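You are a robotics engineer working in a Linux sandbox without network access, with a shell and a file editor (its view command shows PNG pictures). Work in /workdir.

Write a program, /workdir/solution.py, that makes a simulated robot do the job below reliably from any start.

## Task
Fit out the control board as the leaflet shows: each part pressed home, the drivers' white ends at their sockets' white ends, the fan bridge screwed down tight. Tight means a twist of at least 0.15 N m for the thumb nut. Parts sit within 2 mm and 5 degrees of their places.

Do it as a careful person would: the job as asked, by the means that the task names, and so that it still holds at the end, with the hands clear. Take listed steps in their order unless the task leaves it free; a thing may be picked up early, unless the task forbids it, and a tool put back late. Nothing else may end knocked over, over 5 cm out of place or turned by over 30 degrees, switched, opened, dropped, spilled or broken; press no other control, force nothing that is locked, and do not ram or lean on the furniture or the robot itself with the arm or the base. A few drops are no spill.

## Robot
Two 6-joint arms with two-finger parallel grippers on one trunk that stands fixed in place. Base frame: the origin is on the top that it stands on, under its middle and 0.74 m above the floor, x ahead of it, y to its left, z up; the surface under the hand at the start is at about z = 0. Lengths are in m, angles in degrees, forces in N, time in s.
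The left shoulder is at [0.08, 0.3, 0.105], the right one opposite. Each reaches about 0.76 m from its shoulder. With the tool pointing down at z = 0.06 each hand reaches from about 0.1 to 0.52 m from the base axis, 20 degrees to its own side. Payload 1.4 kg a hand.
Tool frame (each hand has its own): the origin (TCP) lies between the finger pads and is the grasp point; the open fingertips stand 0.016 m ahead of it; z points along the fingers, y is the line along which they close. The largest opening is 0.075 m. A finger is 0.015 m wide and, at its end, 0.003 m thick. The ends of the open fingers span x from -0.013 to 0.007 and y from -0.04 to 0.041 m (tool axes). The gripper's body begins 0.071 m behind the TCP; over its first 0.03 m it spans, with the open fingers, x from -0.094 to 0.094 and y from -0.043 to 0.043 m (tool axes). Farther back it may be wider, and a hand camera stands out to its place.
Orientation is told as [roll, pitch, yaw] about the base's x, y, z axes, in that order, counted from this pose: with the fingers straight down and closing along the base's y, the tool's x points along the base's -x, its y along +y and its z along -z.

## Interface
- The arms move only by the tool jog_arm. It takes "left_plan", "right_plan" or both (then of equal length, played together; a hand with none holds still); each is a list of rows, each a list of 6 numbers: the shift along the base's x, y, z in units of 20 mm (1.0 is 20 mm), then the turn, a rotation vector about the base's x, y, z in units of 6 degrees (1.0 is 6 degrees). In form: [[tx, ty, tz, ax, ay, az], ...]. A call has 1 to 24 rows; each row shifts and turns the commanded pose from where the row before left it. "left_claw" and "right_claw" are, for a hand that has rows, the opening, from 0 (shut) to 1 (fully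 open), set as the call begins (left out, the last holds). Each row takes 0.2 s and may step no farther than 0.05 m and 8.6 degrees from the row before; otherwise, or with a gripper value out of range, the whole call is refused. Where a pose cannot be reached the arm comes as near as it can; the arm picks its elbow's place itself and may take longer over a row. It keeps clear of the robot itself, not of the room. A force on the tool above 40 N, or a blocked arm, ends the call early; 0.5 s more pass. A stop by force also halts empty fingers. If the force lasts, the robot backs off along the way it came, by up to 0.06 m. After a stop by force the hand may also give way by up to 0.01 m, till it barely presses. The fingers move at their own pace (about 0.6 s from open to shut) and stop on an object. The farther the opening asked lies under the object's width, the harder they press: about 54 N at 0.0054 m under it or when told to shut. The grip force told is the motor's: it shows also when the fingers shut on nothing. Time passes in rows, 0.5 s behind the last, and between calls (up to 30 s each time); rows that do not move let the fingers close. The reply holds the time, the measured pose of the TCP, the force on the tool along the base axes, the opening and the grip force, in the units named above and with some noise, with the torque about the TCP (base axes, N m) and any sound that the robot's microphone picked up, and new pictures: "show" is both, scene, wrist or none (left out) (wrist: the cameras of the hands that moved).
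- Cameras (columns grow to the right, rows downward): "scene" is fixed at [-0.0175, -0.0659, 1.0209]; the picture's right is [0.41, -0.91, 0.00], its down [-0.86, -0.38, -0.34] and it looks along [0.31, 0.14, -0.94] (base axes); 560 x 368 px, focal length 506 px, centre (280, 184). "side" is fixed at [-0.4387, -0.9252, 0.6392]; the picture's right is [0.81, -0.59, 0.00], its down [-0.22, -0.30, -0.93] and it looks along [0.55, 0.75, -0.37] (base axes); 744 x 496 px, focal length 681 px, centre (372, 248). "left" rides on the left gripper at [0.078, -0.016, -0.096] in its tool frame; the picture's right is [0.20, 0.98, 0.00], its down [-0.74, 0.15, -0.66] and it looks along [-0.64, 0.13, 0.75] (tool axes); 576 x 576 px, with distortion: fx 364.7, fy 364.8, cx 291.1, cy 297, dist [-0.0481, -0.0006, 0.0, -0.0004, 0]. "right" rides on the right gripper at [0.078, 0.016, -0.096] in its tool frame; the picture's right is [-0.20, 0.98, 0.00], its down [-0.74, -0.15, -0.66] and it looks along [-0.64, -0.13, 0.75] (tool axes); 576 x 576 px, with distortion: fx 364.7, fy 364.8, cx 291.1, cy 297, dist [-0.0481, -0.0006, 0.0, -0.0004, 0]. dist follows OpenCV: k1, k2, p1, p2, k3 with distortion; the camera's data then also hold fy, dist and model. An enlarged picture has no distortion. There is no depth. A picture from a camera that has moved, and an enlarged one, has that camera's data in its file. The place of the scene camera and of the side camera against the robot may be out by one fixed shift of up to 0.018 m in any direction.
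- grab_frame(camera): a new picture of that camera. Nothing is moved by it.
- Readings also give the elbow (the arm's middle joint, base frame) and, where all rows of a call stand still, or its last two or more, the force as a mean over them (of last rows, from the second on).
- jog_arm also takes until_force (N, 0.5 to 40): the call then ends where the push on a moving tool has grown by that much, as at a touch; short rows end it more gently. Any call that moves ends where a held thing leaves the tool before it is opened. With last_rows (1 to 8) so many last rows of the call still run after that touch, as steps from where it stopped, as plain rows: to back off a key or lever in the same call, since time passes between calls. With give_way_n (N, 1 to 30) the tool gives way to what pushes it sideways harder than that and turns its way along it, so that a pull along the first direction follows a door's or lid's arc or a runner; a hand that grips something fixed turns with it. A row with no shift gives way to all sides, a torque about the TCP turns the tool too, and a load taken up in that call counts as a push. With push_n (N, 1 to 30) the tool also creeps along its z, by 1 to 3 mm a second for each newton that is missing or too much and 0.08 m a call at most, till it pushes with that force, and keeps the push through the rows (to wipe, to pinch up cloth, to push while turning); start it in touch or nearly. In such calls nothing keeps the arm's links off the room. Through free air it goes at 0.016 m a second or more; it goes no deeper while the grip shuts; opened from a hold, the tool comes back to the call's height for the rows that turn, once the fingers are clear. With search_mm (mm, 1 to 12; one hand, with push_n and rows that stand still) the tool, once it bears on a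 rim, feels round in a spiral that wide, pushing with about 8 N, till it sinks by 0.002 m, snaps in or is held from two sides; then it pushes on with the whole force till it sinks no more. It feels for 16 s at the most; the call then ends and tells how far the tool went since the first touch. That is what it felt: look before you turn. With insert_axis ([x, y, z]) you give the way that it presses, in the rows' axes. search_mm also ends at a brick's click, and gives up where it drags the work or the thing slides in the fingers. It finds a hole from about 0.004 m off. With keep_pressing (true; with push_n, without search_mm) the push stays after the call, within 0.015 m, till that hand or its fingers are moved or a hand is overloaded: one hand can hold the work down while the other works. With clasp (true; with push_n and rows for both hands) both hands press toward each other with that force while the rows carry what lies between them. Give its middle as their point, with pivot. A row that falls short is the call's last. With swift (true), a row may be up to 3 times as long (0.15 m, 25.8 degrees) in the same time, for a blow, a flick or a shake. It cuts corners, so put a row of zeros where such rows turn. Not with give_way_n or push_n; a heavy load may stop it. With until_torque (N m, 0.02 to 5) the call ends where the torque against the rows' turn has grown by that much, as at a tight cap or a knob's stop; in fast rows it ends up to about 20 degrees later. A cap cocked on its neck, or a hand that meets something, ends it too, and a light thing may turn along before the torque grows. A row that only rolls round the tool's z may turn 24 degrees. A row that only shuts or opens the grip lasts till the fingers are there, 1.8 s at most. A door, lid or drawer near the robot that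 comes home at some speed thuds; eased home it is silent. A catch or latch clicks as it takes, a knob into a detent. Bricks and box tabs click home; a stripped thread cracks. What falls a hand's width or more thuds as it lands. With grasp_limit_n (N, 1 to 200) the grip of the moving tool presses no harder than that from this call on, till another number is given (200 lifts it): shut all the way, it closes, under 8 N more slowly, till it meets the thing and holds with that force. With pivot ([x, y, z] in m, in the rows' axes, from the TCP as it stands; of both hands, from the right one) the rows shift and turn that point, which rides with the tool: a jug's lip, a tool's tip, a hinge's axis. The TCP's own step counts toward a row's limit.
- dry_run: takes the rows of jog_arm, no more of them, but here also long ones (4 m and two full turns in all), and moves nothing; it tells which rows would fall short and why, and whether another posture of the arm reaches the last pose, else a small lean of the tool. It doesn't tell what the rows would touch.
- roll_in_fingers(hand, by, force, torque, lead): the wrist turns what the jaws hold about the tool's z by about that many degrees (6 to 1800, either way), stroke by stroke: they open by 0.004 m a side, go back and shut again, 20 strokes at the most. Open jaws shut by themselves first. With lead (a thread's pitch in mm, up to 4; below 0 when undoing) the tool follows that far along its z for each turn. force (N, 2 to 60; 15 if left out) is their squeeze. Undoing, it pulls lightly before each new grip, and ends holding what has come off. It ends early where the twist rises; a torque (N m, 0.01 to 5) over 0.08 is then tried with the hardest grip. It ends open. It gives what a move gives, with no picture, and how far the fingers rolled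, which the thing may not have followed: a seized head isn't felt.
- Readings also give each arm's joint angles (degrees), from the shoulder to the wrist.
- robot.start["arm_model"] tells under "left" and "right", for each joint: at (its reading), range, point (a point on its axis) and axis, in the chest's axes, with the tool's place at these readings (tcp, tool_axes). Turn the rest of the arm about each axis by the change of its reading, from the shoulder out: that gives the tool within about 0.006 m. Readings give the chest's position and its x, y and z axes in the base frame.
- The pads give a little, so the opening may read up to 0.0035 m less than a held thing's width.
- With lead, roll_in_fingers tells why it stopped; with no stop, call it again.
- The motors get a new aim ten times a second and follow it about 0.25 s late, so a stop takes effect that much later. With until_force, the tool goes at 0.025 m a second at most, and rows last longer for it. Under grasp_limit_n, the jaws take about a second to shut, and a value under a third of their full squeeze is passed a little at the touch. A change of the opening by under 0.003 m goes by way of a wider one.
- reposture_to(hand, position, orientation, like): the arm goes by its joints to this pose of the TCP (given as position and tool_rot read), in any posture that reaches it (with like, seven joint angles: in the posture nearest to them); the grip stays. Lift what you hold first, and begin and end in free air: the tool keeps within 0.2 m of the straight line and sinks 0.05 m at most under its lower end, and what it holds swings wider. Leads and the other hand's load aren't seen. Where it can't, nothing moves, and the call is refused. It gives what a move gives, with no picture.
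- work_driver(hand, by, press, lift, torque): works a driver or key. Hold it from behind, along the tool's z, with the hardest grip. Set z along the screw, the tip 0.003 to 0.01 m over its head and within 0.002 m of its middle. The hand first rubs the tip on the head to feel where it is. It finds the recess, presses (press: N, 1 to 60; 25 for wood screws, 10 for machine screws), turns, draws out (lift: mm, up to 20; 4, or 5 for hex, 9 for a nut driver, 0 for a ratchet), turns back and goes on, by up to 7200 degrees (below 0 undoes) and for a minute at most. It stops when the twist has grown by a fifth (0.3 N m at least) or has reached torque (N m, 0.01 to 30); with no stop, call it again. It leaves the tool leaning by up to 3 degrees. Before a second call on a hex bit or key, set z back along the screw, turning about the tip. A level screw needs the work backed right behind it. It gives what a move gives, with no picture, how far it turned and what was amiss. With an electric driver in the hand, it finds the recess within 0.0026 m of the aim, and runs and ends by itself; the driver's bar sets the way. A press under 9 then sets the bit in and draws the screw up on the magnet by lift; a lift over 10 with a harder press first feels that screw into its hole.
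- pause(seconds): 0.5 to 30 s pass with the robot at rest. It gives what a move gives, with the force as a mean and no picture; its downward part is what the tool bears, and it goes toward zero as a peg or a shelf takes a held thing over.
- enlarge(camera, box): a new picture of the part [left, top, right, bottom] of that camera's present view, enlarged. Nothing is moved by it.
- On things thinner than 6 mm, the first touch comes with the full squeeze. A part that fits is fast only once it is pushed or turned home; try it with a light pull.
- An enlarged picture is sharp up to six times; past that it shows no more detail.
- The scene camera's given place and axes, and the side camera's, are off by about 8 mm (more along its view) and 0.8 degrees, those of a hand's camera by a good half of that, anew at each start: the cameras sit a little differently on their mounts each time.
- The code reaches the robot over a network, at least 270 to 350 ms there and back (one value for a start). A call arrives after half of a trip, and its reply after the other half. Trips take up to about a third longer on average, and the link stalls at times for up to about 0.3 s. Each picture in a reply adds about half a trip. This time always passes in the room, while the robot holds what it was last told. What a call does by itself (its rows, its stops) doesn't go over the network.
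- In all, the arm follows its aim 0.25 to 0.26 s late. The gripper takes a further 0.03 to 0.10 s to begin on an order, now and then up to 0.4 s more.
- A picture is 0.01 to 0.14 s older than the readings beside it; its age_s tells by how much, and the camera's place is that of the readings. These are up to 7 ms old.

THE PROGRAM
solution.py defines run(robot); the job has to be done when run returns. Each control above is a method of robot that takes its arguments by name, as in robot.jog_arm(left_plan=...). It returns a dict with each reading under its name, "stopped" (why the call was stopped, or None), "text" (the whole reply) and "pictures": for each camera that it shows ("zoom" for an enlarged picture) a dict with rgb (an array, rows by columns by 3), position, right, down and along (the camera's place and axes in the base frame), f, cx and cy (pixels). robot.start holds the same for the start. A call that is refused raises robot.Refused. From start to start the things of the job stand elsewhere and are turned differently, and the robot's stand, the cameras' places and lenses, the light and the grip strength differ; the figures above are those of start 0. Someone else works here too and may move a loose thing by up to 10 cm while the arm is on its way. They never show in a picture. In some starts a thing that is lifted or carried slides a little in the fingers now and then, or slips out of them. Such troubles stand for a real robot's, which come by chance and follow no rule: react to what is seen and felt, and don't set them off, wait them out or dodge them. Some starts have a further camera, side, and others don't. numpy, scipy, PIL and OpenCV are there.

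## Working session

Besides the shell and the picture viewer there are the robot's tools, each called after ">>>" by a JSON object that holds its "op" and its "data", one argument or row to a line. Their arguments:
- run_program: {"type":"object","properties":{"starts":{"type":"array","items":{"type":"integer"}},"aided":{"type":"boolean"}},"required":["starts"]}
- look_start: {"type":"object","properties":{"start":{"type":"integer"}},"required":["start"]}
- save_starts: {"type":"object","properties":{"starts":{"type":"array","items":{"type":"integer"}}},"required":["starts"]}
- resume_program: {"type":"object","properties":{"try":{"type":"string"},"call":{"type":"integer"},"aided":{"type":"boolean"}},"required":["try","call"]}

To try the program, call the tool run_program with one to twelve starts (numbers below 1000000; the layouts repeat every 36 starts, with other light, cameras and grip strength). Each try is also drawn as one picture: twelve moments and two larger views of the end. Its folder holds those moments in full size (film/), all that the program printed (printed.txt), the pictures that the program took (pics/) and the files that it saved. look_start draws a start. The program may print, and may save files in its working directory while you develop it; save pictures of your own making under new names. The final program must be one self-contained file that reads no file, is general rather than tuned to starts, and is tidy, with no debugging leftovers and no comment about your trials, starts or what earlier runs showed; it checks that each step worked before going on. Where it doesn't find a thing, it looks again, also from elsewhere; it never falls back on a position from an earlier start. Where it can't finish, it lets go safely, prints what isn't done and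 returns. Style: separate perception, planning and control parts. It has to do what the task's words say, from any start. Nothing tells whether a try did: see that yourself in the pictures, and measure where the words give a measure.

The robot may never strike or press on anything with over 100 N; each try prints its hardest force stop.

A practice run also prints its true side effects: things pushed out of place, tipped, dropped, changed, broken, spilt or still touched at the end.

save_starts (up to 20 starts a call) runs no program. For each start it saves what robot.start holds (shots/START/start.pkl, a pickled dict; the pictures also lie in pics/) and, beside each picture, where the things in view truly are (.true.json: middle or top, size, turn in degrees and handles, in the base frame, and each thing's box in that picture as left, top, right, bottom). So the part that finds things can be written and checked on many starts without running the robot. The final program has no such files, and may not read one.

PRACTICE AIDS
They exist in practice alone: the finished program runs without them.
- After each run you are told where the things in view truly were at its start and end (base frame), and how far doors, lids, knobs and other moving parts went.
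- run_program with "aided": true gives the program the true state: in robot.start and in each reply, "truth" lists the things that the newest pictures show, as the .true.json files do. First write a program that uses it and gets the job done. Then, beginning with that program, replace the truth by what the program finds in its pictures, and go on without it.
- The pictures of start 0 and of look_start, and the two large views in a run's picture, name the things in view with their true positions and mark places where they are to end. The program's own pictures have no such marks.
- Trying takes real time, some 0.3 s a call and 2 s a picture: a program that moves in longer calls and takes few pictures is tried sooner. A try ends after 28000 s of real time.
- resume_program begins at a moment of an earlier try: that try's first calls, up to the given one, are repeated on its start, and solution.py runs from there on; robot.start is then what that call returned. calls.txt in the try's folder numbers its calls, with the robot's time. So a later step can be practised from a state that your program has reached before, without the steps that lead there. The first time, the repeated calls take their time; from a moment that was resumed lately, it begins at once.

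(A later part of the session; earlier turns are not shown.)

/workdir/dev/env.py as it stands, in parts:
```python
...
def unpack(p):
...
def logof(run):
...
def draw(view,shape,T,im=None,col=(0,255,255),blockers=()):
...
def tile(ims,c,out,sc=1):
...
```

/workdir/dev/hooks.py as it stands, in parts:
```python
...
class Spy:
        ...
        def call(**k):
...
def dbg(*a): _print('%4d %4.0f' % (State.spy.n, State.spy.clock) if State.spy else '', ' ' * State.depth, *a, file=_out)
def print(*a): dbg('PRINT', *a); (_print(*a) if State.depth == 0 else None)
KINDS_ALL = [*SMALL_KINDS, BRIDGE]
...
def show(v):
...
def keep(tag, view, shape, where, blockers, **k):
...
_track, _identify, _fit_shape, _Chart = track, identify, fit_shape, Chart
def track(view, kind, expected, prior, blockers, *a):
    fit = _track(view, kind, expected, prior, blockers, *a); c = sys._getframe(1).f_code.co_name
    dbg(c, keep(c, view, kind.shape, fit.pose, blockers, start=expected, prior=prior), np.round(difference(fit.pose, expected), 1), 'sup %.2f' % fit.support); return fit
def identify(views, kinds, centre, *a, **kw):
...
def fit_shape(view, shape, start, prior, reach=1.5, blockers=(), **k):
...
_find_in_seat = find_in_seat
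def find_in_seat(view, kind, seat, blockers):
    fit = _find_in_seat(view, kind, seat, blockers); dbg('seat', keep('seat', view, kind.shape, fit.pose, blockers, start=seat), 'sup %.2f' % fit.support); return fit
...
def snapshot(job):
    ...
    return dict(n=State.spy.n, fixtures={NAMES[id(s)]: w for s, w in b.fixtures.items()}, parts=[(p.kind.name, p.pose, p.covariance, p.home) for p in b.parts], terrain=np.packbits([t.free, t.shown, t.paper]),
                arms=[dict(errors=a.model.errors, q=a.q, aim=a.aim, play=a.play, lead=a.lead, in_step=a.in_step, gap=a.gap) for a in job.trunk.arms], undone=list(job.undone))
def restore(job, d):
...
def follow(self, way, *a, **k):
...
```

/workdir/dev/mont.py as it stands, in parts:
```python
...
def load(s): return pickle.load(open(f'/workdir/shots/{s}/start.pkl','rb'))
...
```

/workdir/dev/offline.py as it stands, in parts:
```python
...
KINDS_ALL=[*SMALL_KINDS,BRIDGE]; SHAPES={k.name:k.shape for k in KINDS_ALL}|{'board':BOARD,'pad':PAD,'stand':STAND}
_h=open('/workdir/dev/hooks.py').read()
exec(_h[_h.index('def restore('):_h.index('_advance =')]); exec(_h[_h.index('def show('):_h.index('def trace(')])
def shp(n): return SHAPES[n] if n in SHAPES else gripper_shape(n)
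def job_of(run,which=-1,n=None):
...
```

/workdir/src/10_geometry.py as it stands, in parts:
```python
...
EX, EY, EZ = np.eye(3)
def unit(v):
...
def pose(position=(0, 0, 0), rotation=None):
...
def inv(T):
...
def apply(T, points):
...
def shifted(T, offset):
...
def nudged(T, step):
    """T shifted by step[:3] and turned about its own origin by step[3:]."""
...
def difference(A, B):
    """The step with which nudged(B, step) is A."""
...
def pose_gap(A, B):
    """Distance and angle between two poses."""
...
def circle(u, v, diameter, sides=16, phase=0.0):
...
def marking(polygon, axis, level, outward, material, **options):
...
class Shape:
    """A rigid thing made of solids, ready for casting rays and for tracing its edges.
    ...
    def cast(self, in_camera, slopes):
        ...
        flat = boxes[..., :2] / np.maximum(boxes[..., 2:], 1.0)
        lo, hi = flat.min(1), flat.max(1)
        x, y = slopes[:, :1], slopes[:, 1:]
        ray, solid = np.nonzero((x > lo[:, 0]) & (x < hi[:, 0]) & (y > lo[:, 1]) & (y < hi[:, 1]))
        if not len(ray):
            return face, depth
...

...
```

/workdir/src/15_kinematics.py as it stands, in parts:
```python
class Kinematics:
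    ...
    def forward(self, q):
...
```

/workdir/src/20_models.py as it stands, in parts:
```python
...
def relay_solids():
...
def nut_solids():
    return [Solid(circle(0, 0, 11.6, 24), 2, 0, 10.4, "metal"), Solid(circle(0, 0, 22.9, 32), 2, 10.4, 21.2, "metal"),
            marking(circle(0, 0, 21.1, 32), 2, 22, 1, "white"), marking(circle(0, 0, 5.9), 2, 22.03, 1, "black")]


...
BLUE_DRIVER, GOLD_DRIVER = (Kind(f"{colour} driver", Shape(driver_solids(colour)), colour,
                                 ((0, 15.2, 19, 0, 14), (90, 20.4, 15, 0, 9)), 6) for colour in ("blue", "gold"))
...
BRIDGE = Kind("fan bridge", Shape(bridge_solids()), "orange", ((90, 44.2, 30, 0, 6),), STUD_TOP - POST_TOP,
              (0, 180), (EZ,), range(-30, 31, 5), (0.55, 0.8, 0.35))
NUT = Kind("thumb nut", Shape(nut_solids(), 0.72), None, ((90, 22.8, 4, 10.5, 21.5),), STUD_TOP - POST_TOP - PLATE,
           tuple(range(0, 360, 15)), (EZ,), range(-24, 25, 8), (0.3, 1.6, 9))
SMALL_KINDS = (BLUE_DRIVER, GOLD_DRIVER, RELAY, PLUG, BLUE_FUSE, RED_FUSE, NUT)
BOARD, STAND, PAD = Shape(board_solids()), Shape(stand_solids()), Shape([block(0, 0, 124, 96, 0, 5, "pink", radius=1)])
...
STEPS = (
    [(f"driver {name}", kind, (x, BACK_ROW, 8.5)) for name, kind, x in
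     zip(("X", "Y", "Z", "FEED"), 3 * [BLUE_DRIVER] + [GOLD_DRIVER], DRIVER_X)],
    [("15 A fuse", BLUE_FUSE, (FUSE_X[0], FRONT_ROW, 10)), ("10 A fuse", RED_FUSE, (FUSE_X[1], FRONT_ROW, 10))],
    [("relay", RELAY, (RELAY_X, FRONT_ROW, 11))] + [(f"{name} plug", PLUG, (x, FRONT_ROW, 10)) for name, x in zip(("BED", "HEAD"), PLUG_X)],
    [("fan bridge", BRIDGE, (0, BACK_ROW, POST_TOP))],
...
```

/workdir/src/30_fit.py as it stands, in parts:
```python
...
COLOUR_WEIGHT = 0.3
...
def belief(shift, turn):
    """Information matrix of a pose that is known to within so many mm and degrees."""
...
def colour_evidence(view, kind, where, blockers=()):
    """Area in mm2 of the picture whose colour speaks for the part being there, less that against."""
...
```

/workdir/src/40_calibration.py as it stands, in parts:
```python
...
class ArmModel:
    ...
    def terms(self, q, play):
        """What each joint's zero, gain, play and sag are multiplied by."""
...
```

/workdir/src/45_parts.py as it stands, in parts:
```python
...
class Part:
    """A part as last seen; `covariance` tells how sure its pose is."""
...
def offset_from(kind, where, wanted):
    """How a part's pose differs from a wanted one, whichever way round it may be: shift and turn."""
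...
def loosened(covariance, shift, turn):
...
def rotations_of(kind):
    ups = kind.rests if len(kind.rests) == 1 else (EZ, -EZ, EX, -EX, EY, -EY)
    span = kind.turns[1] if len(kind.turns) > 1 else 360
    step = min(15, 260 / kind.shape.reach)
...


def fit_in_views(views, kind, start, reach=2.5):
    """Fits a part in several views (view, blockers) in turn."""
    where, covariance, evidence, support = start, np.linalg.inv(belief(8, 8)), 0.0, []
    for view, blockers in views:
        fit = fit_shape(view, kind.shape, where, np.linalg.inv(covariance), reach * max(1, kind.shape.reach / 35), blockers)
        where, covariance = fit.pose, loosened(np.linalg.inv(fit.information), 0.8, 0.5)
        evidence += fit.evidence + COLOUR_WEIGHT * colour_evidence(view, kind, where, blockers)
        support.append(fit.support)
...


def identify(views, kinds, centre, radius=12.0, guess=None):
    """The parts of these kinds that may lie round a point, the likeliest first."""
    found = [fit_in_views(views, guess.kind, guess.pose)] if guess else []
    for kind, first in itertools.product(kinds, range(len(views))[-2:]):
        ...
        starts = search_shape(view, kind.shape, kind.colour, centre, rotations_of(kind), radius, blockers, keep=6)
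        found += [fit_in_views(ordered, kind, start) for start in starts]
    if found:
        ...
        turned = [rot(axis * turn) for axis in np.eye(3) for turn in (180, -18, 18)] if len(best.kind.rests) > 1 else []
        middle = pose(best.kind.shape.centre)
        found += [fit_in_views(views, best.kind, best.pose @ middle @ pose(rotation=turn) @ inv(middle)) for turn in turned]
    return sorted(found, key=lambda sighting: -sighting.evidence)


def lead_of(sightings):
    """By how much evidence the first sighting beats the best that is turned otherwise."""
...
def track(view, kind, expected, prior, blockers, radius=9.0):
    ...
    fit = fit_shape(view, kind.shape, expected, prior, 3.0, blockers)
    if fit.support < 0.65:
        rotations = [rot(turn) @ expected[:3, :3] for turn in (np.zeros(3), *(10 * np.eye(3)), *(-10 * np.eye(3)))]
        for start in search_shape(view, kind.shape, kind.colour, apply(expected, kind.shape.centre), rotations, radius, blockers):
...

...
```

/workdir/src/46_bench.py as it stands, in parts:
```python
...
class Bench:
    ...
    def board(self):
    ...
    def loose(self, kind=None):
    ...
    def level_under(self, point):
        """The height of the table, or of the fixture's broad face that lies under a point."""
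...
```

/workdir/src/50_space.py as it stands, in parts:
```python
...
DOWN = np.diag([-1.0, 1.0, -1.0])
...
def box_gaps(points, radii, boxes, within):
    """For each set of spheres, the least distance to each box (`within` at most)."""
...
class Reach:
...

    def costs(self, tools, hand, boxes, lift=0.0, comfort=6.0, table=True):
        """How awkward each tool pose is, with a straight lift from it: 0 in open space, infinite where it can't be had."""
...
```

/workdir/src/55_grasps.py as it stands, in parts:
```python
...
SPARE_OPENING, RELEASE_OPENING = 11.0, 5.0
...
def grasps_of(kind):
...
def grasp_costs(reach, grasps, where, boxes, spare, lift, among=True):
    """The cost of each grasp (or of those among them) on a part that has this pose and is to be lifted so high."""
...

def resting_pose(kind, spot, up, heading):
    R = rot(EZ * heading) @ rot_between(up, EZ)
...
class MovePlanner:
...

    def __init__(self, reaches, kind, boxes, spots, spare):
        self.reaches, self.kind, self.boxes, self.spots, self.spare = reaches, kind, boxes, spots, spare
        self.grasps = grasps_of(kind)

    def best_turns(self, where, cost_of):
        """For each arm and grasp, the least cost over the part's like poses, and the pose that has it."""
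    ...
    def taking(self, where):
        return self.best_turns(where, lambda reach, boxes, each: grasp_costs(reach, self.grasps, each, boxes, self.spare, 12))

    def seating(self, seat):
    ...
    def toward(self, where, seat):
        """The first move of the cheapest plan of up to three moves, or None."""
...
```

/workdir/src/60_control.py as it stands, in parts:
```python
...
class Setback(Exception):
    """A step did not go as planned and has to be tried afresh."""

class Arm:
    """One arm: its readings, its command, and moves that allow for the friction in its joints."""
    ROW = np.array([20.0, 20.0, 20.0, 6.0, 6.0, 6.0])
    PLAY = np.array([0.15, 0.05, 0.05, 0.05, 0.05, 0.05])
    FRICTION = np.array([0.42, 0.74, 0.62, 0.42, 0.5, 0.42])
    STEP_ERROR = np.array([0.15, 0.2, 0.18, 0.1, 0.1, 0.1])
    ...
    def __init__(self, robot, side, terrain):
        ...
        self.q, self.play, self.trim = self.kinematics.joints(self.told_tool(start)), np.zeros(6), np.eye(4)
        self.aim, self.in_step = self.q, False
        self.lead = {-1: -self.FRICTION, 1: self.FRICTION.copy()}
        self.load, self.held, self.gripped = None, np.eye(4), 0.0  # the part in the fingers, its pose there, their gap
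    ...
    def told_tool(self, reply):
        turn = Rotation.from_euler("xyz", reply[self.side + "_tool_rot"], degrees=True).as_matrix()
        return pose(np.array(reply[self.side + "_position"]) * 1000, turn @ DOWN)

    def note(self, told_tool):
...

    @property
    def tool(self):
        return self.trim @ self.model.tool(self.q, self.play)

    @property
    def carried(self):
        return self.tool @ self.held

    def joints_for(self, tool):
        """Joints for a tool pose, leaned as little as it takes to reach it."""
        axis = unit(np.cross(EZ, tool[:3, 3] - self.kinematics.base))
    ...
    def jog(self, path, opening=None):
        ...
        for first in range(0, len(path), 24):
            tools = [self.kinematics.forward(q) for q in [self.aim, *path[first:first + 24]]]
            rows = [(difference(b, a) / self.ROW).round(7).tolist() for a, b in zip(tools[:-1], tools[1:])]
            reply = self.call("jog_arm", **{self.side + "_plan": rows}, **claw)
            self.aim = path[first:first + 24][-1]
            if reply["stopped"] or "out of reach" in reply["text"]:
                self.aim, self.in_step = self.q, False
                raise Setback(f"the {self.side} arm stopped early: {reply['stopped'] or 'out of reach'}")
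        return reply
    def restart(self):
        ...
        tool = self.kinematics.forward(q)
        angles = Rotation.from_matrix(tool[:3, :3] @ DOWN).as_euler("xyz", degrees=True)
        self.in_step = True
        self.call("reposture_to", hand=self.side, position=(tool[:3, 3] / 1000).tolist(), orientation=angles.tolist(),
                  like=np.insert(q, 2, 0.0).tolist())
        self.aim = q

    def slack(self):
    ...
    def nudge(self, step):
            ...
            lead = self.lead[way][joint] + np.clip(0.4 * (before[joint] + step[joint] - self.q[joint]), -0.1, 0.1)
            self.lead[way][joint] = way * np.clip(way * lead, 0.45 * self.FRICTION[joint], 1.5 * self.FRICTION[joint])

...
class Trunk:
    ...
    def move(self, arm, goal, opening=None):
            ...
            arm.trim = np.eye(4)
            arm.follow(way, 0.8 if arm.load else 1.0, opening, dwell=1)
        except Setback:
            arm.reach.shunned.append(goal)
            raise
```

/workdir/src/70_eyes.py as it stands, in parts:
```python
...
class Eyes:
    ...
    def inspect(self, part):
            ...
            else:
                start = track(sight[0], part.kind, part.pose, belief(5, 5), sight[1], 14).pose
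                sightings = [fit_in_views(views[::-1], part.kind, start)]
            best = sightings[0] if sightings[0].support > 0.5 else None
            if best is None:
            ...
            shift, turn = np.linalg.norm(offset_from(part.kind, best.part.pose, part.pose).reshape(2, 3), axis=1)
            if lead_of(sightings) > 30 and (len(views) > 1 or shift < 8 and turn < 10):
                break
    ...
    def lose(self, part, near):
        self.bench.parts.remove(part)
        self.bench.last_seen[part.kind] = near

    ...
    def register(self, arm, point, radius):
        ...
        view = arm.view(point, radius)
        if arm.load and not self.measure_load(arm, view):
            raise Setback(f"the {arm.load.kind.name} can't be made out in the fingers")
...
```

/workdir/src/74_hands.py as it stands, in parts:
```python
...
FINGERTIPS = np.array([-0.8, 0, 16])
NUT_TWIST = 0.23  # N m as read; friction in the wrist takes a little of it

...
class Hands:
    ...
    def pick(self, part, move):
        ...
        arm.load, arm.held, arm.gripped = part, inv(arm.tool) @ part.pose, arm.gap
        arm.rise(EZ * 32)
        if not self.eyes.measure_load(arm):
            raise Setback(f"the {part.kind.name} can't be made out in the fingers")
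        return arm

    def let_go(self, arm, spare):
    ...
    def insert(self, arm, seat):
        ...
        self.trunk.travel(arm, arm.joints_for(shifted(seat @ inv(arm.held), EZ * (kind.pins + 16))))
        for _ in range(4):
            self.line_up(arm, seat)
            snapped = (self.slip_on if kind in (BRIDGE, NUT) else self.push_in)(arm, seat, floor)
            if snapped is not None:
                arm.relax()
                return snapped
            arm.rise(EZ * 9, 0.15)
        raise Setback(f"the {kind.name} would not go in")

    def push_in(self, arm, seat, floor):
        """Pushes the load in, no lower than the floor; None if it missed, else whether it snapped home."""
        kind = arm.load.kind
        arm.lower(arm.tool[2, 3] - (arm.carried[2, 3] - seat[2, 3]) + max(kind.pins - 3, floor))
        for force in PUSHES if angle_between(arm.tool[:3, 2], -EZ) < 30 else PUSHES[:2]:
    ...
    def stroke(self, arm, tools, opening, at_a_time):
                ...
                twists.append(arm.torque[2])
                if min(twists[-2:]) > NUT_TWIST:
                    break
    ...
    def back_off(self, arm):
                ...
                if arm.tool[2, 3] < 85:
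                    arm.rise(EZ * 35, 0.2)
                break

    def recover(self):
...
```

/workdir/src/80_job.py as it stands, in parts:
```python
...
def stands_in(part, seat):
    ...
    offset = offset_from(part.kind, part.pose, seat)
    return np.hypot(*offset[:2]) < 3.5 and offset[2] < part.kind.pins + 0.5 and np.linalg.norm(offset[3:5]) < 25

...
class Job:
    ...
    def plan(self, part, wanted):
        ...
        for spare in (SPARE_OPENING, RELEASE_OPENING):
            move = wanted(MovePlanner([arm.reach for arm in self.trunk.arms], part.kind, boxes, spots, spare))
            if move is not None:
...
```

View /workdir/tmp/a.png

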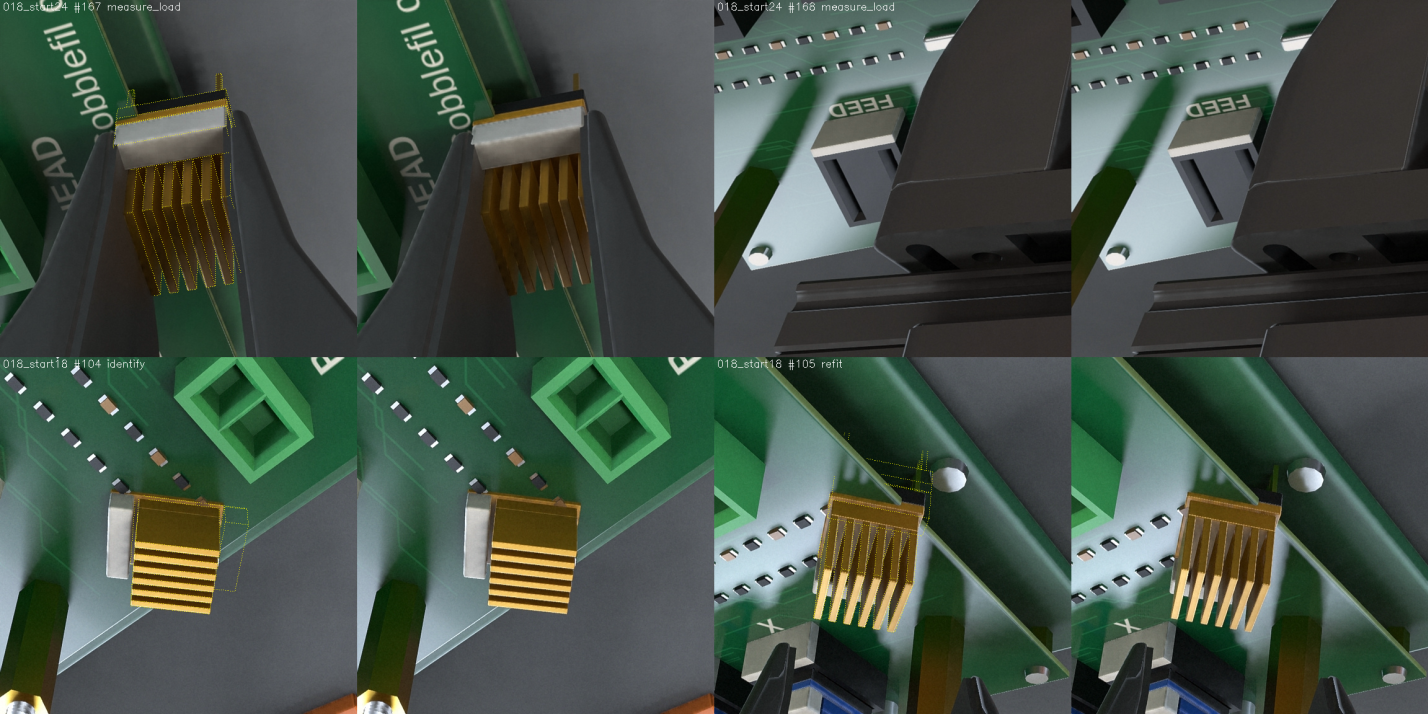

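```bash
cd /workdir; python3 - <<'EOF'
import re
def sub(f,a,b,n=1):
    p='src/'+f; s=open(p).read(); assert s.count(a)>=1,(f,a); assert n==0 or s.count(a)==n,(f,a,s.count(a)); open(p,'w').write(s.replace(a,b))
# exact command
sub('60_control.py','''    ROW = np.array([20.0, 20.0, 20.0, 6.0, 6.0, 6.0])
''','''    ROW = np.array([20.0, 20.0, 20.0, 6.0, 6.0, 6.0])
    GRAIN = np.array([0.1, 0.1, 0.1, 0.01, 0.01, 0.01])  # the robot rounds each row to this
''')
sub('60_control.py','''        self.aim, self.in_step = self.q, False
        self.lead =''','''        self.aim, self.command, self.in_step = self.q, self.told_tool(start), False
        self.lead =''')
sub('60_control.py','''            tools = [self.kinematics.forward(q) for q in [self.aim, *path[first:first + 24]]]
            rows = [(difference(b, a) / self.ROW).round(7).tolist() for a, b in zip(tools[:-1], tools[1:])]
            reply = self.call("jog_arm", **{self.side + "_plan": rows}, **claw)
            self.aim = path[first:first + 24][-1]
            if reply["stopped"] or "out of reach" in reply["text"]:
                self.aim, self.in_step = self.q, False
''','''            command, rows = self.command, []
            for aim in path[first:first + 24]:
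                step = np.round(difference(self.kinematics.forward(aim), command) / self.GRAIN) * self.GRAIN
                command = nudged(command, step)
                rows.append((step / self.ROW).tolist())
            reply = self.call("jog_arm", **{self.side + "_plan": rows}, **claw)
            self.aim, self.command = aim, command
            if reply["stopped"] or "out of reach" in reply["text"]:
                self.aim, self.command, self.in_step = self.q, self.told_tool(reply), False
''')
sub('60_control.py','''        angles = Rotation.from_matrix(tool[:3, :3] @ DOWN).as_euler("xyz", degrees=True)
        self.in_step = True
        self.call("reposture_to", hand=self.side, position=(tool[:3, 3] / 1000).tolist(), orientation=angles.tolist(),
                  like=np.insert(q, 2, 0.0).tolist())
        self.aim = q
''','''        position = (tool[:3, 3] / 1000).round(4).tolist()
        angles = Rotation.from_matrix(tool[:3, :3] @ DOWN).as_euler("xyz", degrees=True).round(1).tolist()
        self.in_step = True
        self.call("reposture_to", hand=self.side, position=position, orientation=angles, like=np.insert(q, 2, 0.0).tolist())
        self.aim, self.command = q, tool_pose(position, angles)
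''')
sub('60_control.py','''        turn = Rotation.from_euler("xyz", reply[self.side + "_tool_rot"], degrees=True).as_matrix()
        return pose(np.array(reply[self.side + "_position"]) * 1000, turn @ DOWN)
''','''        return tool_pose(reply[self.side + "_position"], reply[self.side + "_tool_rot"])
''')
sub('60_control.py','''class Arm:
''','''def tool_pose(position, angles):
    """The pose of a tool that is given in the robot's terms."""
    return pose(np.array(position) * 1000, Rotation.from_euler("xyz", angles, degrees=True).as_matrix() @ DOWN)


class Arm:
''')
sub('60_control.py','''    def joints_for(self, tool):
''','''    @property
    def lag(self):
        """How far the tool is held back from its command."""
        return pose_gap(self.command, self.kinematics.forward(self.q))[0]

    def joints_for(self, tool):
''')
sub('60_control.py','''            arm.follow(way, 0.8 if arm.load else 1.0, opening, dwell=1)
''','''            arm.follow(way, 0.8 if arm.load else 1.0, opening, dwell=1)
            if arm.lag > 25:
                arm.relax()
                raise Setback(f"the {arm.side} arm was held back")
''')
sub('60_control.py','0.45 * self.FRICTION[joint], 1.5 * self.FRICTION[joint]','0.35 * self.FRICTION[joint], 1.7 * self.FRICTION[joint]')
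# cast
sub('10_geometry.py','''        lo, hi = flat.min(1), flat.max(1)
''','''        lo, hi = flat.min(1), flat.max(1)
        astride = (boxes[..., 2].min(1) < 1) & (boxes[..., 2].max(1) > 1)
        lo[astride], hi[astride] = -np.inf, np.inf
''')
# perception
sub('45_parts.py','''def fit_in_views(views, kind, start, reach=2.5):
    """Fits a part in several views (view, blockers) in turn."""
    where, covariance, evidence, support = start, np.linalg.inv(belief(8, 8)), 0.0, []
    for view, blockers in views:
        fit = fit_shape(view, kind.shape, where, np.linalg.inv(covariance), reach * max(1, kind.shape.reach / 35), blockers)
        where, covariance = fit.pose, loosened(np.linalg.inv(fit.information), 0.8, 0.5)
''','''def fit_in_views(views, kind, start, radius):
    """Fits a part in several views (view, blockers) in turn; in the first it may lie `radius` from its start."""
    where, covariance, evidence, support = start, np.linalg.inv(belief(8, 8)), 0.0, []
    for view, blockers in views:
        fit = track(view, kind, where, np.linalg.inv(covariance), blockers, radius)
        where, covariance, radius = fit.pose, loosened(np.linalg.inv(fit.information), 1.2, 0.5), 7.0
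''')
sub('45_parts.py','fit_in_views(views, guess.kind, guess.pose)]','fit_in_views(views, guess.kind, guess.pose, radius)]')
sub('45_parts.py','fit_in_views(ordered, kind, start) for','fit_in_views(ordered, kind, start, 0) for')
sub('45_parts.py','@ inv(middle)) for turn in turned]','@ inv(middle), 7) for turn in turned]')
sub('45_parts.py','''    if fit.support < 0.65:
        rotations''','''    if fit.support < 0.65 and radius:
        rotations''')
s=open('src/45_parts.py').read()
a=s.index('def track('); b=s.index('def find_in_seat('); t=s[a:b]; s=s[:a]+s[b:]; a=s.index('def fit_in_views('); open('src/45_parts.py','w').write(s[:a]+t+s[a:])
sub('70_eyes.py','''                start = track(sight[0], part.kind, part.pose, belief(5, 5), sight[1], 14).pose
                sightings = [fit_in_views(views[::-1], part.kind, start)]
''','''                sightings = [fit_in_views(views[::-1], part.kind, part.pose, 14)]
''')
sub('70_eyes.py','''        self.bench.parts.remove(part)
        self.bench.last_seen''','''        self.bench.parts = [other for other in self.bench.parts if other is not part]
        self.bench.last_seen''')
sub('70_eyes.py','if arm.load and not self.measure_load(arm, view):','if arm.load and not (self.measure_load(arm, view) or self.measure_load(arm)):')
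# nut twist
sub('74_hands.py','NUT_TWIST = 0.23  # N m as read; friction in the wrist takes a little of it','NUT_TWIST = 0.28  # N m as read, mean of two readings; friction in the wrist takes a little of it')
sub('74_hands.py','min(twists[-2:]) > NUT_TWIST','np.mean(twists[-2:]) > NUT_TWIST',2)
# caught parts
sub('74_hands.py','''        arm.rise(EZ * 32)
        if not self.eyes.measure_load(arm):
            raise Setback(f"the {part.kind.name} can't be made out in the fingers")
        return arm
''','''        for _ in range(3):
            slide = way_out(part.kind, arm.carried, self.bench.board)
            if slide.any():
                arm.glide(shifted(arm.tool, slide), 0.12)
        self.lift(arm)
        if not self.eyes.measure_load(arm):
            raise Setback(f"the {part.kind.name} can't be made out in the fingers")
        return arm

    def lift(self, arm):
        """Raises the hand; a load that turns out to be caught is let go of where it is."""
        arm.rise(EZ * 32)
        if arm.load and arm.lag > 14:
            name = arm.load.kind.name
            arm.relax()
            self.let_go(arm, RELEASE_OPENING)
            raise Setback(f"the {name} is caught")
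''')
sub('74_hands.py','''                    arm.rise(EZ * 35, 0.2)
                break
''','''                    self.lift(arm)
                break
''')
sub('74_hands.py','''            for _ in range(4):
                if arm.load:
                    try:
                        self.set_down(arm)
                    except Setback:
                        self.back_off(arm)
''','''            for _ in range(4):
                if arm.load:
                    try:
                        self.set_down(arm)
                    except Setback:
                        self.back_off(arm)
            if arm.load:
                with suppress(Setback):
                    lowest = apply(arm.carried, arm.load.kind.shape.corners)[:, 2].min()
                    arm.glide(shifted(arm.tool, EZ * (self.bench.level_under(arm.tool[:3, 3]) - lowest)), 0.15)
                with suppress(Setback):
                    self.let_go(arm, RELEASE_OPENING)
''')
sub('80_job.py','np.linalg.norm(offset[3:5]) < 25','np.linalg.norm(offset[3:]) < 27')
sub('80_job.py','part.kind, boxes, spots, spare))','part.kind, boxes, self.bench.board, spots, spare))')
sub('55_grasps.py','''    def __init__(self, reaches, kind, boxes, spots, spare):
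        self.reaches, self.kind, self.boxes, self.spots, self.spare = reaches, kind, boxes, spots, spare
        self.grasps = grasps_of(kind)
''','''    def __init__(self, reaches, kind, boxes, board, spots, spare):
        self.reaches, self.kind, self.boxes, self.board = reaches, kind, boxes, board
        self.grasps, self.spots, self.spare = grasps_of(kind), spots, spare
''')
sub('55_grasps.py','''        return self.best_turns(where, lambda reach, boxes, each: grasp_costs(reach, self.grasps, each, boxes, self.spare, 12))
''','''        slide = way_out(self.kind, where, self.board)

        def cost_of(reach, boxes, source):
            costs = grasp_costs(reach, self.grasps, source, boxes, self.spare, 12)
            for share in (0.33, 0.67, 1) if slide.any() else ():
                costs += np.minimum(grasp_costs(reach, self.grasps, shifted(source, share * slide), boxes, 0, 12, costs < np.inf), 30) / 3
            rows = np.flatnonzero(costs < np.inf)
            costs[rows] += 5 * reach.blind(pose(30 * EZ) @ source @ self.grasps.poses[rows], apply(source, self.kind.shape.centre), boxes)
            return costs
        return self.best_turns(where, cost_of)
''')
sub('55_grasps.py','''def resting_pose(''','''def way_out(kind, where, board):
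    """The level shift that frees a part which is caught under the printed board; zero if it isn't caught."""
    corners, lo, hi = apply(inv(board) @ where, kind.shape.corners), BOARD.lo[0, :2], BOARD.hi[0, :2]
    if not np.any((corners[:, 2] < -3) & np.all((corners[:, :2] > lo - 1) & (corners[:, :2] < hi + 1), axis=1)):
        return np.zeros(3)
    lengths = np.r_[hi - corners[:, :2].min(0), corners[:, :2].max(0) - lo]
    return board[:3, :3] @ (EX, EY, -EX, -EY)[lengths.argmin()] * (lengths.min() + 6)


def resting_pose(''')
sub('50_space.py','''    def costs(self, tools, hand''','''    def blind(self, tools, point, boxes):
        """For each tool pose, whether a box stands between the camera and a point."""
        sights = unit((tools @ self.model.mount)[:, :3, 3] - point)
        along = point + sights[:, None] * np.arange(20, 90, 6)[:, None]
        return box_gaps(along, np.full(along.shape[1], 3.0), boxes, 1.0).min(1, initial=1) < 0

    def costs(self, tools, hand''')
EOF
sed -i 's/a.model.adopt(s\[.errors.\]); /a.model.adopt(s["errors"]); a.command = s.get("command", a.kinematics.forward(s["aim"])); /; s/arms=\[dict(errors=a.model.errors, /arms=[dict(errors=a.model.errors, command=a.command, /' dev/hooks.py
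python3 - <<'EOF'
p='/workdir/dev/hooks.py'; s=open(p).read()
s=s.replace("""    dbg(c, keep(c, view, kind.shape, fit.pose, blockers, start=expected, prior=prior)""","""    if c == 'fit_in_views' and sys._getframe(2).f_code.co_name != 'inspect': return fit
    dbg(c, keep(c, view, kind.shape, fit.pose, blockers, start=expected, prior=prior)""")
open(p,'w').write(s)
EOF
cat > dev/t41.py <<'EOF'
# re-identify logged views: t41.py run n...
exec(open('/workdir/dev/offline.py').read())
KD={k.name:k for k in KINDS_ALL}; ims=[]
for a in sys.argv[1:]:
    if 'start' in a: run=a; L={k['n']:k for t,k in logof(run) if t=='fit'}; continue
    k=L[int(a)]; v=unpack(k['view']); bl=[(shp(n),w) for n,w in k['blockers']]; kind=KD[k['shape']]
    t=time.time(); r=identify([(v,bl)],[kind],apply(k['pose'],kind.shape.centre),guess=Part(kind,k['pose'],None))
    print(run,a,kind.name,'ev %.0f lead %.0f sup %.2f'%(r[0].evidence,lead_of(r),r[0].support),np.round(offset_from(kind,r[0].part.pose,k['pose']),1),'%.1fs'%(time.time()-t))
    ims.append(draw(v,kind.shape,r[0].part.pose,blockers=bl))
tile(ims,min(4,len(ims)),'tmp/a.png',0.62)
EOF
python3 dev/t41.py 018_start18 103 104 105 018_start24 165 166 170; grep -n '#55\|#56\|#57' runs/018_start2/debug.txt | cut -c1-200
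```

```text
018_start18 103 gold driver ev 297 lead 64 sup 0.84 [  2.3  -2.5   0.5  -2.7   5.5 179.8] 2.7s
018_start18 104 gold driver ev 295 lead 31 sup 0.82 [   2.8   -3.2    0.1    0.7   -1.9 -179.2] 2.3s
018_start18 105 gold driver ev 154 lead 46 sup 0.52 [ 0.1 -0.1 -0.1 -0.1 -0.1 -0. ] 2.8s
018_start24 165 gold driver ev 405 lead 118 sup 0.85 [-0. -0.  0. -0. -0. -0.] 2.7s
018_start24 166 gold driver ev 335 lead 201 sup 0.84 [ 0.   0.   0.   0.3 -0.   0. ] 2.2s
018_start24 170 gold driver ev 349 lead 178 sup 0.84 [-0.   0.   0.   0.1 -0.   0. ] 1.7s
81: 152  366    inspect #55 [ 0.4 -0.8 -1.   0.9  1.1  0.6] sup 0.60
82: 154  371    inspect #56 [-2.8  2.9 -0.1  1.5  1.3  0.2] sup 0.95
87: 158  378    chart #57 [ 430. -206.  297.]
```

View /workdir/tmp/a.png

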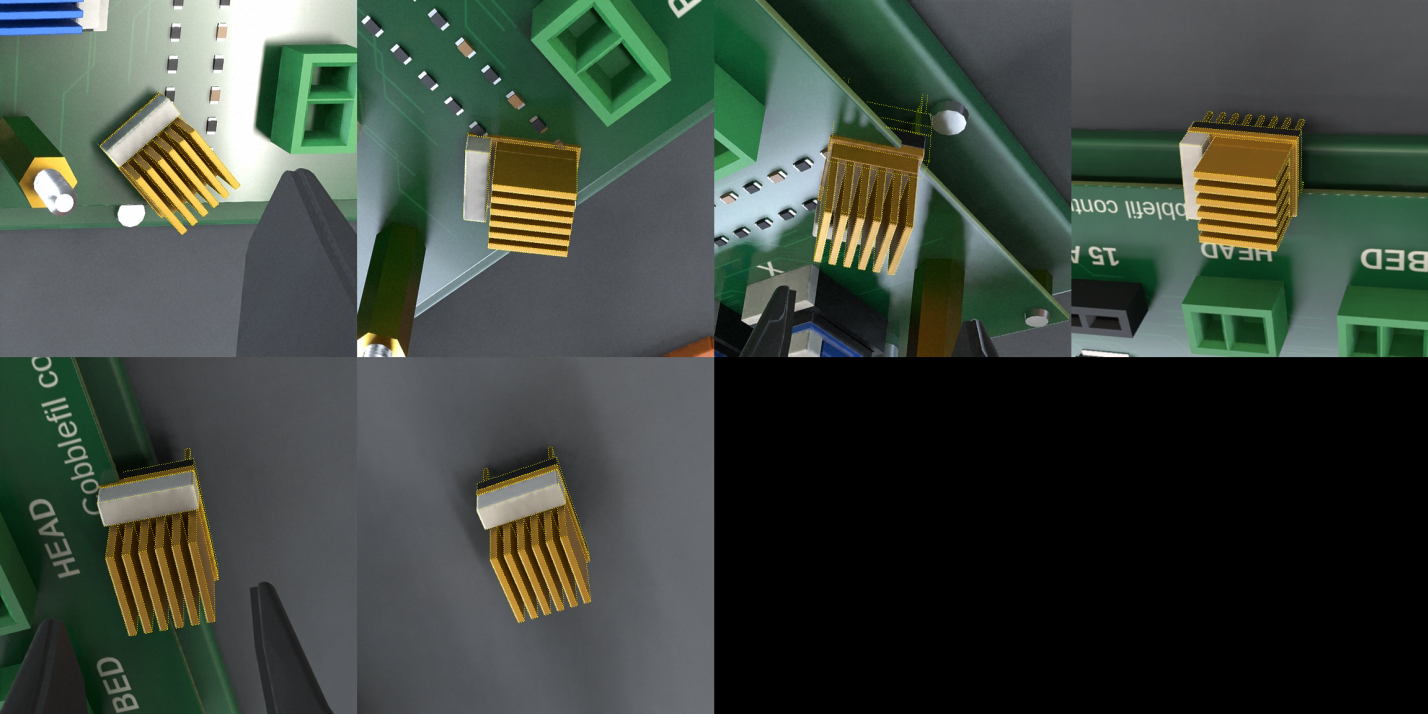

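```bash
cd /workdir; cat > dev/t42.py <<'EOF'
exec(open('/workdir/dev/offline.py').read())
KD={k.name:k for k in KINDS_ALL}; ims=[]
run,a=sys.argv[1:3]; L={k['n']:k for t,k in logof(run) if t=='fit'}
k=L[int(a)]; v=unpack(k['view']); bl=[(shp(n),w) for n,w in k['blockers']]; kind=KD[k['shape']]
r=identify([(v,bl)],[kind],apply(k['pose'],kind.shape.centre),guess=Part(kind,k['pose'],None))
for s in r[:8]:
    print('ev %.0f col %.0f sup %.2f'%(s.evidence,COLOUR_WEIGHT*colour_evidence(v,kind,s.part.pose,bl),s.support),np.round(offset_from(kind,s.part.pose,k['pose']),1))
    ims.append(draw(v,kind.shape,s.part.pose,blockers=bl))
tile(ims,4,'tmp/a.png',0.62)
EOF
python3 dev/t42.py 018_start18 105
```

```text
ev 154 col 21 sup 0.52 [ 0.1 -0.1 -0.1 -0.1 -0.1 -0. ]
ev 108 col 38 sup 0.42 [  2.6  -3.4   0.1   3.1   6.6 174.5]
ev 105 col 29 sup 0.46 [  2.1  -2.2  -0.7 -11.2 -10.7   0.3]
ev 98 col 46 sup 0.39 [   1.3   -1.5   -1.     1.    -5.6 -177.8]
ev 91 col 15 sup 0.39 [-0.9  0.9  0.5  7.2  7.1  0.4]
ev 83 col 40 sup 0.36 [   3.7   -1.3    2.1    2.1   -5.9 -166.9]
ev 45 col 10 sup 0.42 [ 1.6 -0.8 -0.7  9.1 -5.8  0.3]
ev 43 col 43 sup 0.26 [  6.6  -6.    9.8 -74.7 100.9 121.9]
```

View /workdir/tmp/a.png

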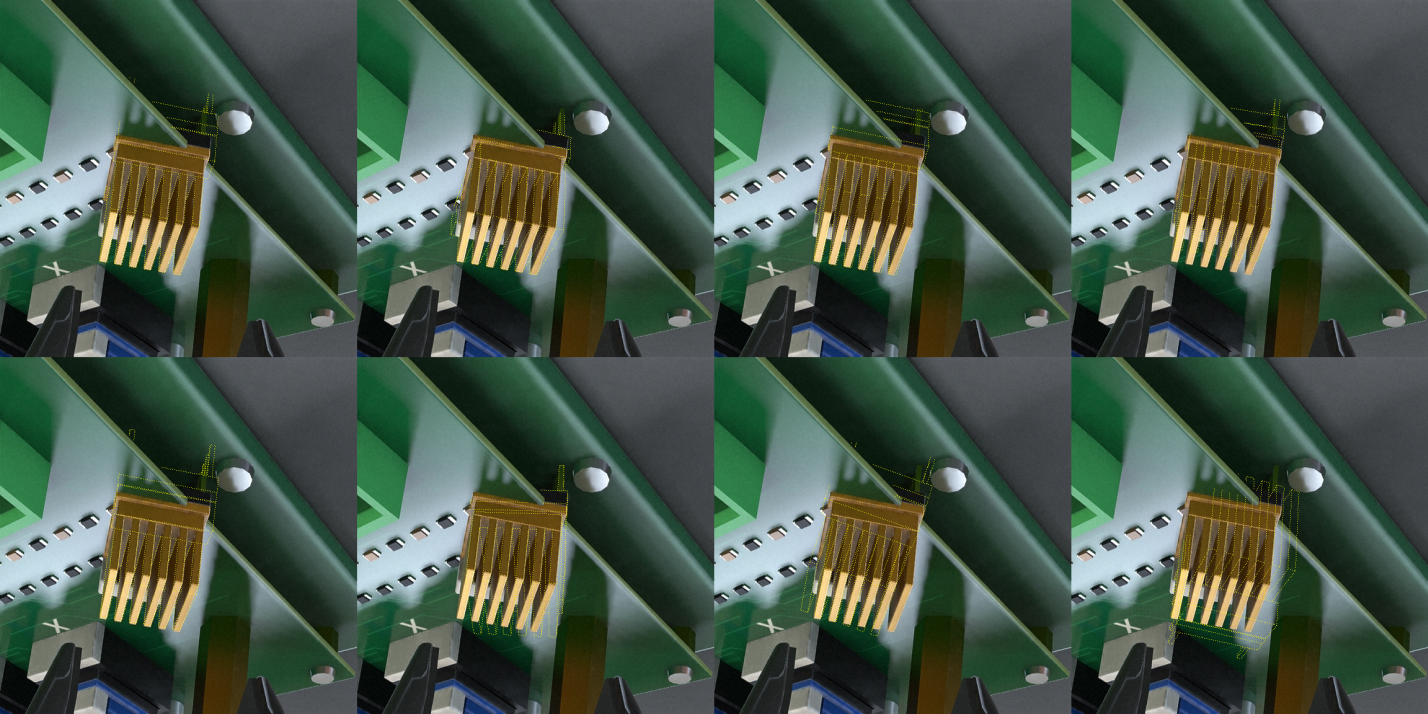

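```bash
cd /workdir; cat > dev/sub.py <<'EOF'
def sub(f,a,b,n=1):
    p='/workdir/src/'+f; s=open(p).read(); assert s.count(a)>=1,(f,a); assert n==0 or s.count(a)==n,(f,a,s.count(a)); open(p,'w').write(s.replace(a,b))
EOF
python3 - <<'EOF'
exec(open('/workdir/dev/sub.py').read())
sub('45_parts.py','''        middle = pose(best.kind.shape.centre)
''','''        shape = best.kind.shape
        middle = pose((*shape.corners[shape.corners[:, 2] == shape.corners[:, 2].max(), :2].mean(0), shape.centre[2]))
''')
sub('70_eyes.py','if lead_of(sightings) > 30 and (len(views) > 1 or shift < 8 and turn < 10):','if lead_of(sightings) > 30 and (len(views) > 1 or shift < 8 and turn < 10 and best.support > 0.65):')
EOF
python3 dev/t42.py 018_start18 105; python3 dev/t41.py 018_start18 103 104; python3 dev/t41.py 018_start2 55 56; python3 - <<'EOF'
exec(open('/workdir/dev/offline.py').read())
print(Shape(relay_solids()).corners[:,2].max())
job=job_of('018_start18',-1)
for p in job.bench.loose(): print(show(p),way_out(p.kind,p.pose,job.bench.board))
for run in ('018_start18','018_start2'):
  job=job_of(run,-1 if '18_start18' in run else 2)
  for p in job.bench.loose():
    if p.kind in (GOLD_DRIVER,NUT):
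        t=time.time(); seat=job.bench.board@pose(STEPS[0][3][2] if p.kind is GOLD_DRIVER else STEPS[4][0][2]); print(show(p),show(job.plan(p,lambda pl:pl.toward(p.pose,seat))),time.time()-t)
EOF
```

```text
ev 236 col 41 sup 0.79 [   3.1   -3.3    0.     0.8   -4.  -179.9]
ev 154 col 21 sup 0.52 [ 0.1 -0.1 -0.1 -0.1 -0.1 -0. ]
ev 108 col 38 sup 0.42 [  2.6  -3.4   0.1   3.1   6.6 174.5]
ev 104 col 30 sup 0.45 [  2.2  -2.4  -0.6 -12.4 -11.7   0.3]
ev 83 col 40 sup 0.36 [   3.7   -1.3    2.1    2.1   -5.9 -166.9]
ev 66 col 12 sup 0.48 [ 0.5 -0.5 -0.1 10.1  9.9  0.8]
ev 45 col 10 sup 0.42 [ 1.6 -0.8 -0.7  9.1 -5.8  0.3]
ev 43 col 43 sup 0.26 [  6.6  -6.    9.8 -74.7 100.9 121.9]
018_start18 103 gold driver ev 297 lead 58 sup 0.84 [  2.3  -2.5   0.5  -2.7   5.5 179.8] 2.5s
018_start18 104 gold driver ev 293 lead 29 sup 0.82 [   2.8   -3.2    0.2    0.4   -1.7 -179. ] 2.4s
018_start2 55 thumb nut ev 29 lead 29 sup 0.59 [-0.1 -0.   0.1 -0.1  0.1 -1.1] 0.3s
018_start2 56 thumb nut ev 108 lead 108 sup 0.93 [-0.1  0.  -0.1 -0.   0.1 -0.9] 0.1s
25.1
blue fuse@[ 265. -103.    3.] up[-0.1  1.   0.2] [0. 0. 0.]
plug@[ 307. -332.   12.] up[ 0. -0.  1.] [0. 0. 0.]
plug@[458. -41.   9.] up[ 1. -0.  0.] [0. 0. 0.]
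thumb nut@[ 410. -148.   11.] up[-0. -0.  1.] [0. 0. 0.]
thumb nut@[242. -29.  11.] up[ 0. -0.  1.] [0. 0. 0.]
fan bridge@[399. 221.   7.] up[0. 0. 1.] [0. 0. 0.]
red fuse@[ 538. -261.    2.] up[-0.   1.   0.1] [0. 0. 0.]
relay@[ 468. -158.   17.] up[ 0. -0.  1.] [0. 0. 0.]
gold driver@[360.  67.  18.] up[0. 0. 1.] [-0.09 26.72  0.  ]
thumb nut@[ 410. -148.   11.] up[-0. -0.  1.] Move(1.2 L w23+11 lean -24>-24 final up[0. 0. 1.] org[ 2.5  0.  23.6]) 5.1099560260772705
thumb nut@[242. -29.  11.] up[ 0. -0.  1.] Move(1.0 L w23+11 lean -1>0 final up[0. 0. 1.] org[-4.  0. 25.]) 5.825832843780518
gold driver@[360.  67.  18.] up[0. 0. 1.] Move(3.6 L w15+11 lean -27>-25 final up[0. 0. 1.] org[ 7.   0.  22.8]) 7.291108846664429
thumb nut@[ 425. -106.   17.] up[-0.  0.  1.] Move(1.3 R w23+11 lean 25>24 final up[0. 0. 1.] org[-6.5 -0.  23.6]) 4.98213791847229
thumb nut@[ 455. -268.   11.] up[0. 0. 1.] Move(1.3 R w23+11 lean 23>24 final up[0. 0. 1.] org[-6.5 -0.  23.6]) 4.541175365447998
gold driver@[355. 210.  17.] up[-0.  0.  1.] None 37.889535665512085
```

```bash
cd /workdir; python3 - <<'EOF'
exec(open('/workdir/dev/sub.py').read())
sub('20_models.py','tuple(range(0, 360, 15)), (EZ,), range(-24, 25, 8), (0.3, 1.6, 9))','tuple(range(0, 360, 15)), (EZ, EX, -EX), range(-180, 180, 10), (0.3, 1.6, 9))')
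sub('20_models.py','''            marking(circle(0, 0, 21.1, 32), 2, 22, 1, "white"), marking(circle(0, 0, 5.9), 2, 22.03, 1, "black")]''',
'''            marking(circle(0, 0, 21.1, 32), 2, 22, 1, "white"), marking(circle(0, 0, 5.9), 2, 22.03, 1, "black")]''')
sub('45_parts.py','''    ups = kind.rests if len(kind.rests) == 1 else (EZ, -EZ, EX, -EX, EY, -EY)
''','''    ups = (EZ,) if kind is BRIDGE else (EZ, -EZ, EX) if kind is NUT else (EZ, -EZ, EX, -EX, EY, -EY)
''')
EOF
cat > dev/t43.py <<'EOF'
exec(open('/workdir/dev/offline.py').read())
ims=[]
for run in sys.argv[1:]:
  for t,k in logof(run):
    if t=='fit' and (k['caller']=='identify' and 'thumb nut' in k['kinds'] or k['caller']=='inspect' and k['shape']=='thumb nut'):
        v=unpack(k['view']); bl=[(shp(n),w) for n,w in k['blockers']]; t0=time.time()
        r=identify([(v,bl)],[NUT],k.get('centre',apply(k['pose'],NUT.shape.centre)))
        print(run,k['n'],k['caller'],show(r[0].part),'ev %.0f lead %.0f sup %.2f'%(r[0].evidence,lead_of(r),r[0].support),'%.1fs'%(time.time()-t0))
        im=draw(v,NUT.shape,r[0].part.pose,blockers=bl); cv2.putText(im,'%s %d ev %.0f sup %.2f'%(run,k['n'],r[0].evidence,r[0].support),(4,24),0,.9,(255,255,255),2); ims.append(im)
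tile(ims,8,'tmp/a.png',0.34)
EOF
python3 dev/t43.py 018_start2 018_start1 018_start24 018_start18 015_start21 015_start3 013_start28 013_start27
```

```text
018_start2 9 identify thumb nut@[ 425. -106.   17.] up[-0.  0.  1.] ev 93 lead 57 sup 0.86 0.8s
018_start2 11 identify thumb nut@[407. 179.   3.] up[ 0.9 -0.   0.4] ev -11 lead 9 sup 0.25 0.9s
018_start2 21 identify thumb nut@[ 455. -268.   11.] up[0. 0. 1.] ev 87 lead 58 sup 0.81 0.8s
018_start2 51 inspect thumb nut@[ 433. -108.   10.] up[-0.  0.  1.] ev 92 lead 67 sup 0.86 0.8s
018_start2 52 inspect thumb nut@[ 428. -110.   10.] up[0. 0. 1.] ev 91 lead 45 sup 0.83 1.0s
018_start2 54 identify thumb nut@[ 430. -109.   10.] up[ 0. -0.  1.] ev 95 lead 55 sup 0.87 0.9s
018_start2 55 inspect thumb nut@[ 431. -110.   10.] up[0. 0. 1.] ev 30 lead 27 sup 0.59 1.5s
018_start2 56 inspect thumb nut@[ 428. -106.   11.] up[0. 0. 1.] ev 111 lead 62 sup 0.94 0.8s
018_start2 58 identify thumb nut@[ 430. -106.   13.] up[-0. -0.  1.] ev 116 lead 70 sup 0.97 0.6s
018_start2 59 inspect thumb nut@[ 432. -110.   10.] up[-0.  0.  1.] ev 93 lead 65 sup 0.88 0.9s
018_start2 94 inspect thumb nut@[392.  80.  63.] up[-0. -0.  1.] ev 65 lead 43 sup 0.71 1.0s
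018_start2 97 inspect thumb nut@[391.  79.  62.] up[-0. -0.  1.] ev 71 lead 42 sup 0.75 0.9s
018_start2 104 inspect thumb nut@[ 459. -271.   10.] up[-0.  0.  1.] ev 85 lead 64 sup 0.83 0.7s
018_start1 6 identify thumb nut@[ 378. -331.   13.] up[-0.  0.  1.] ev 98 lead 66 sup 0.94 0.6s
018_start1 11 identify thumb nut@[281.  90.  13.] up[-0. -0.  1.] ev 90 lead 64 sup 0.85 0.7s
018_start1 37 inspect thumb nut@[282.  91.  12.] up[0. 0. 1.] ev 87 lead 65 sup 0.84 0.9s
018_start1 72 inspect thumb nut@[ 379. -335.   13.] up[-0.  0.  1.] ev 81 lead 55 sup 0.80 0.8s
018_start24 7 identify thumb nut@[179. -75.  14.] up[ 0. -0.  1.] ev 101 lead 71 sup 0.85 1.1s
018_start24 8 identify thumb nut@[ 415. -161.   13.] up[ 0. -0.  1.] ev 90 lead 59 sup 0.84 0.7s
018_start18 7 identify thumb nut@[ 410. -148.   13.] up[-0. -0.  1.] ev 90 lead 65 sup 0.84 0.7s
018_start18 12 identify thumb nut@[242. -29.  11.] up[0. 0. 1.] ev 109 lead 70 sup 0.91 0.5s
015_start21 6 identify thumb nut@[ 106. -127.   15.] up[-0. -0.  1.] ev 111 lead 77 sup 0.94 0.9s
015_start21 7 identify thumb nut@[ 380. -117.   12.] up[0. 0. 1.] ev 100 lead 56 sup 0.87 0.8s
015_start3 5 identify thumb nut@[167. -74.  11.] up[-0.  0.  1.] ev 117 lead 71 sup 0.92 0.8s
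015_start3 6 identify thumb nut@[447. -55.  13.] up[-0. -0.  1.] ev 96 lead 67 sup 0.82 0.9s
013_start27 8 identify thumb nut@[ 442. -184.   14.] up[ 0. -0.  1.] ev 78 lead 54 sup 0.73 0.8s
013_start27 14 identify thumb nut@[459.   7.  12.] up[ 0. -0.  1.] ev 100 lead 63 sup 0.87 0.6s
013_start27 15 identify thumb nut@[458. 106.  18.] up[ 1.   0.1 -0.3] ev 18 lead 18 sup 0.61 1.0s
013_start27 21 identify thumb nut@[ 443. -185.   14.] up[-0. -0.  1.] ev 76 lead 51 sup 0.75 0.8s
013_start27 24 identify thumb nut@[ 441. -183.   14.] up[-0.  0.  1.] ev 85 lead 54 sup 0.80 0.7s
013_start27 29 identify thumb nut@[459.   8.  10.] up[-0. -0.  1.] ev 96 lead 56 sup 0.86 0.8s
```

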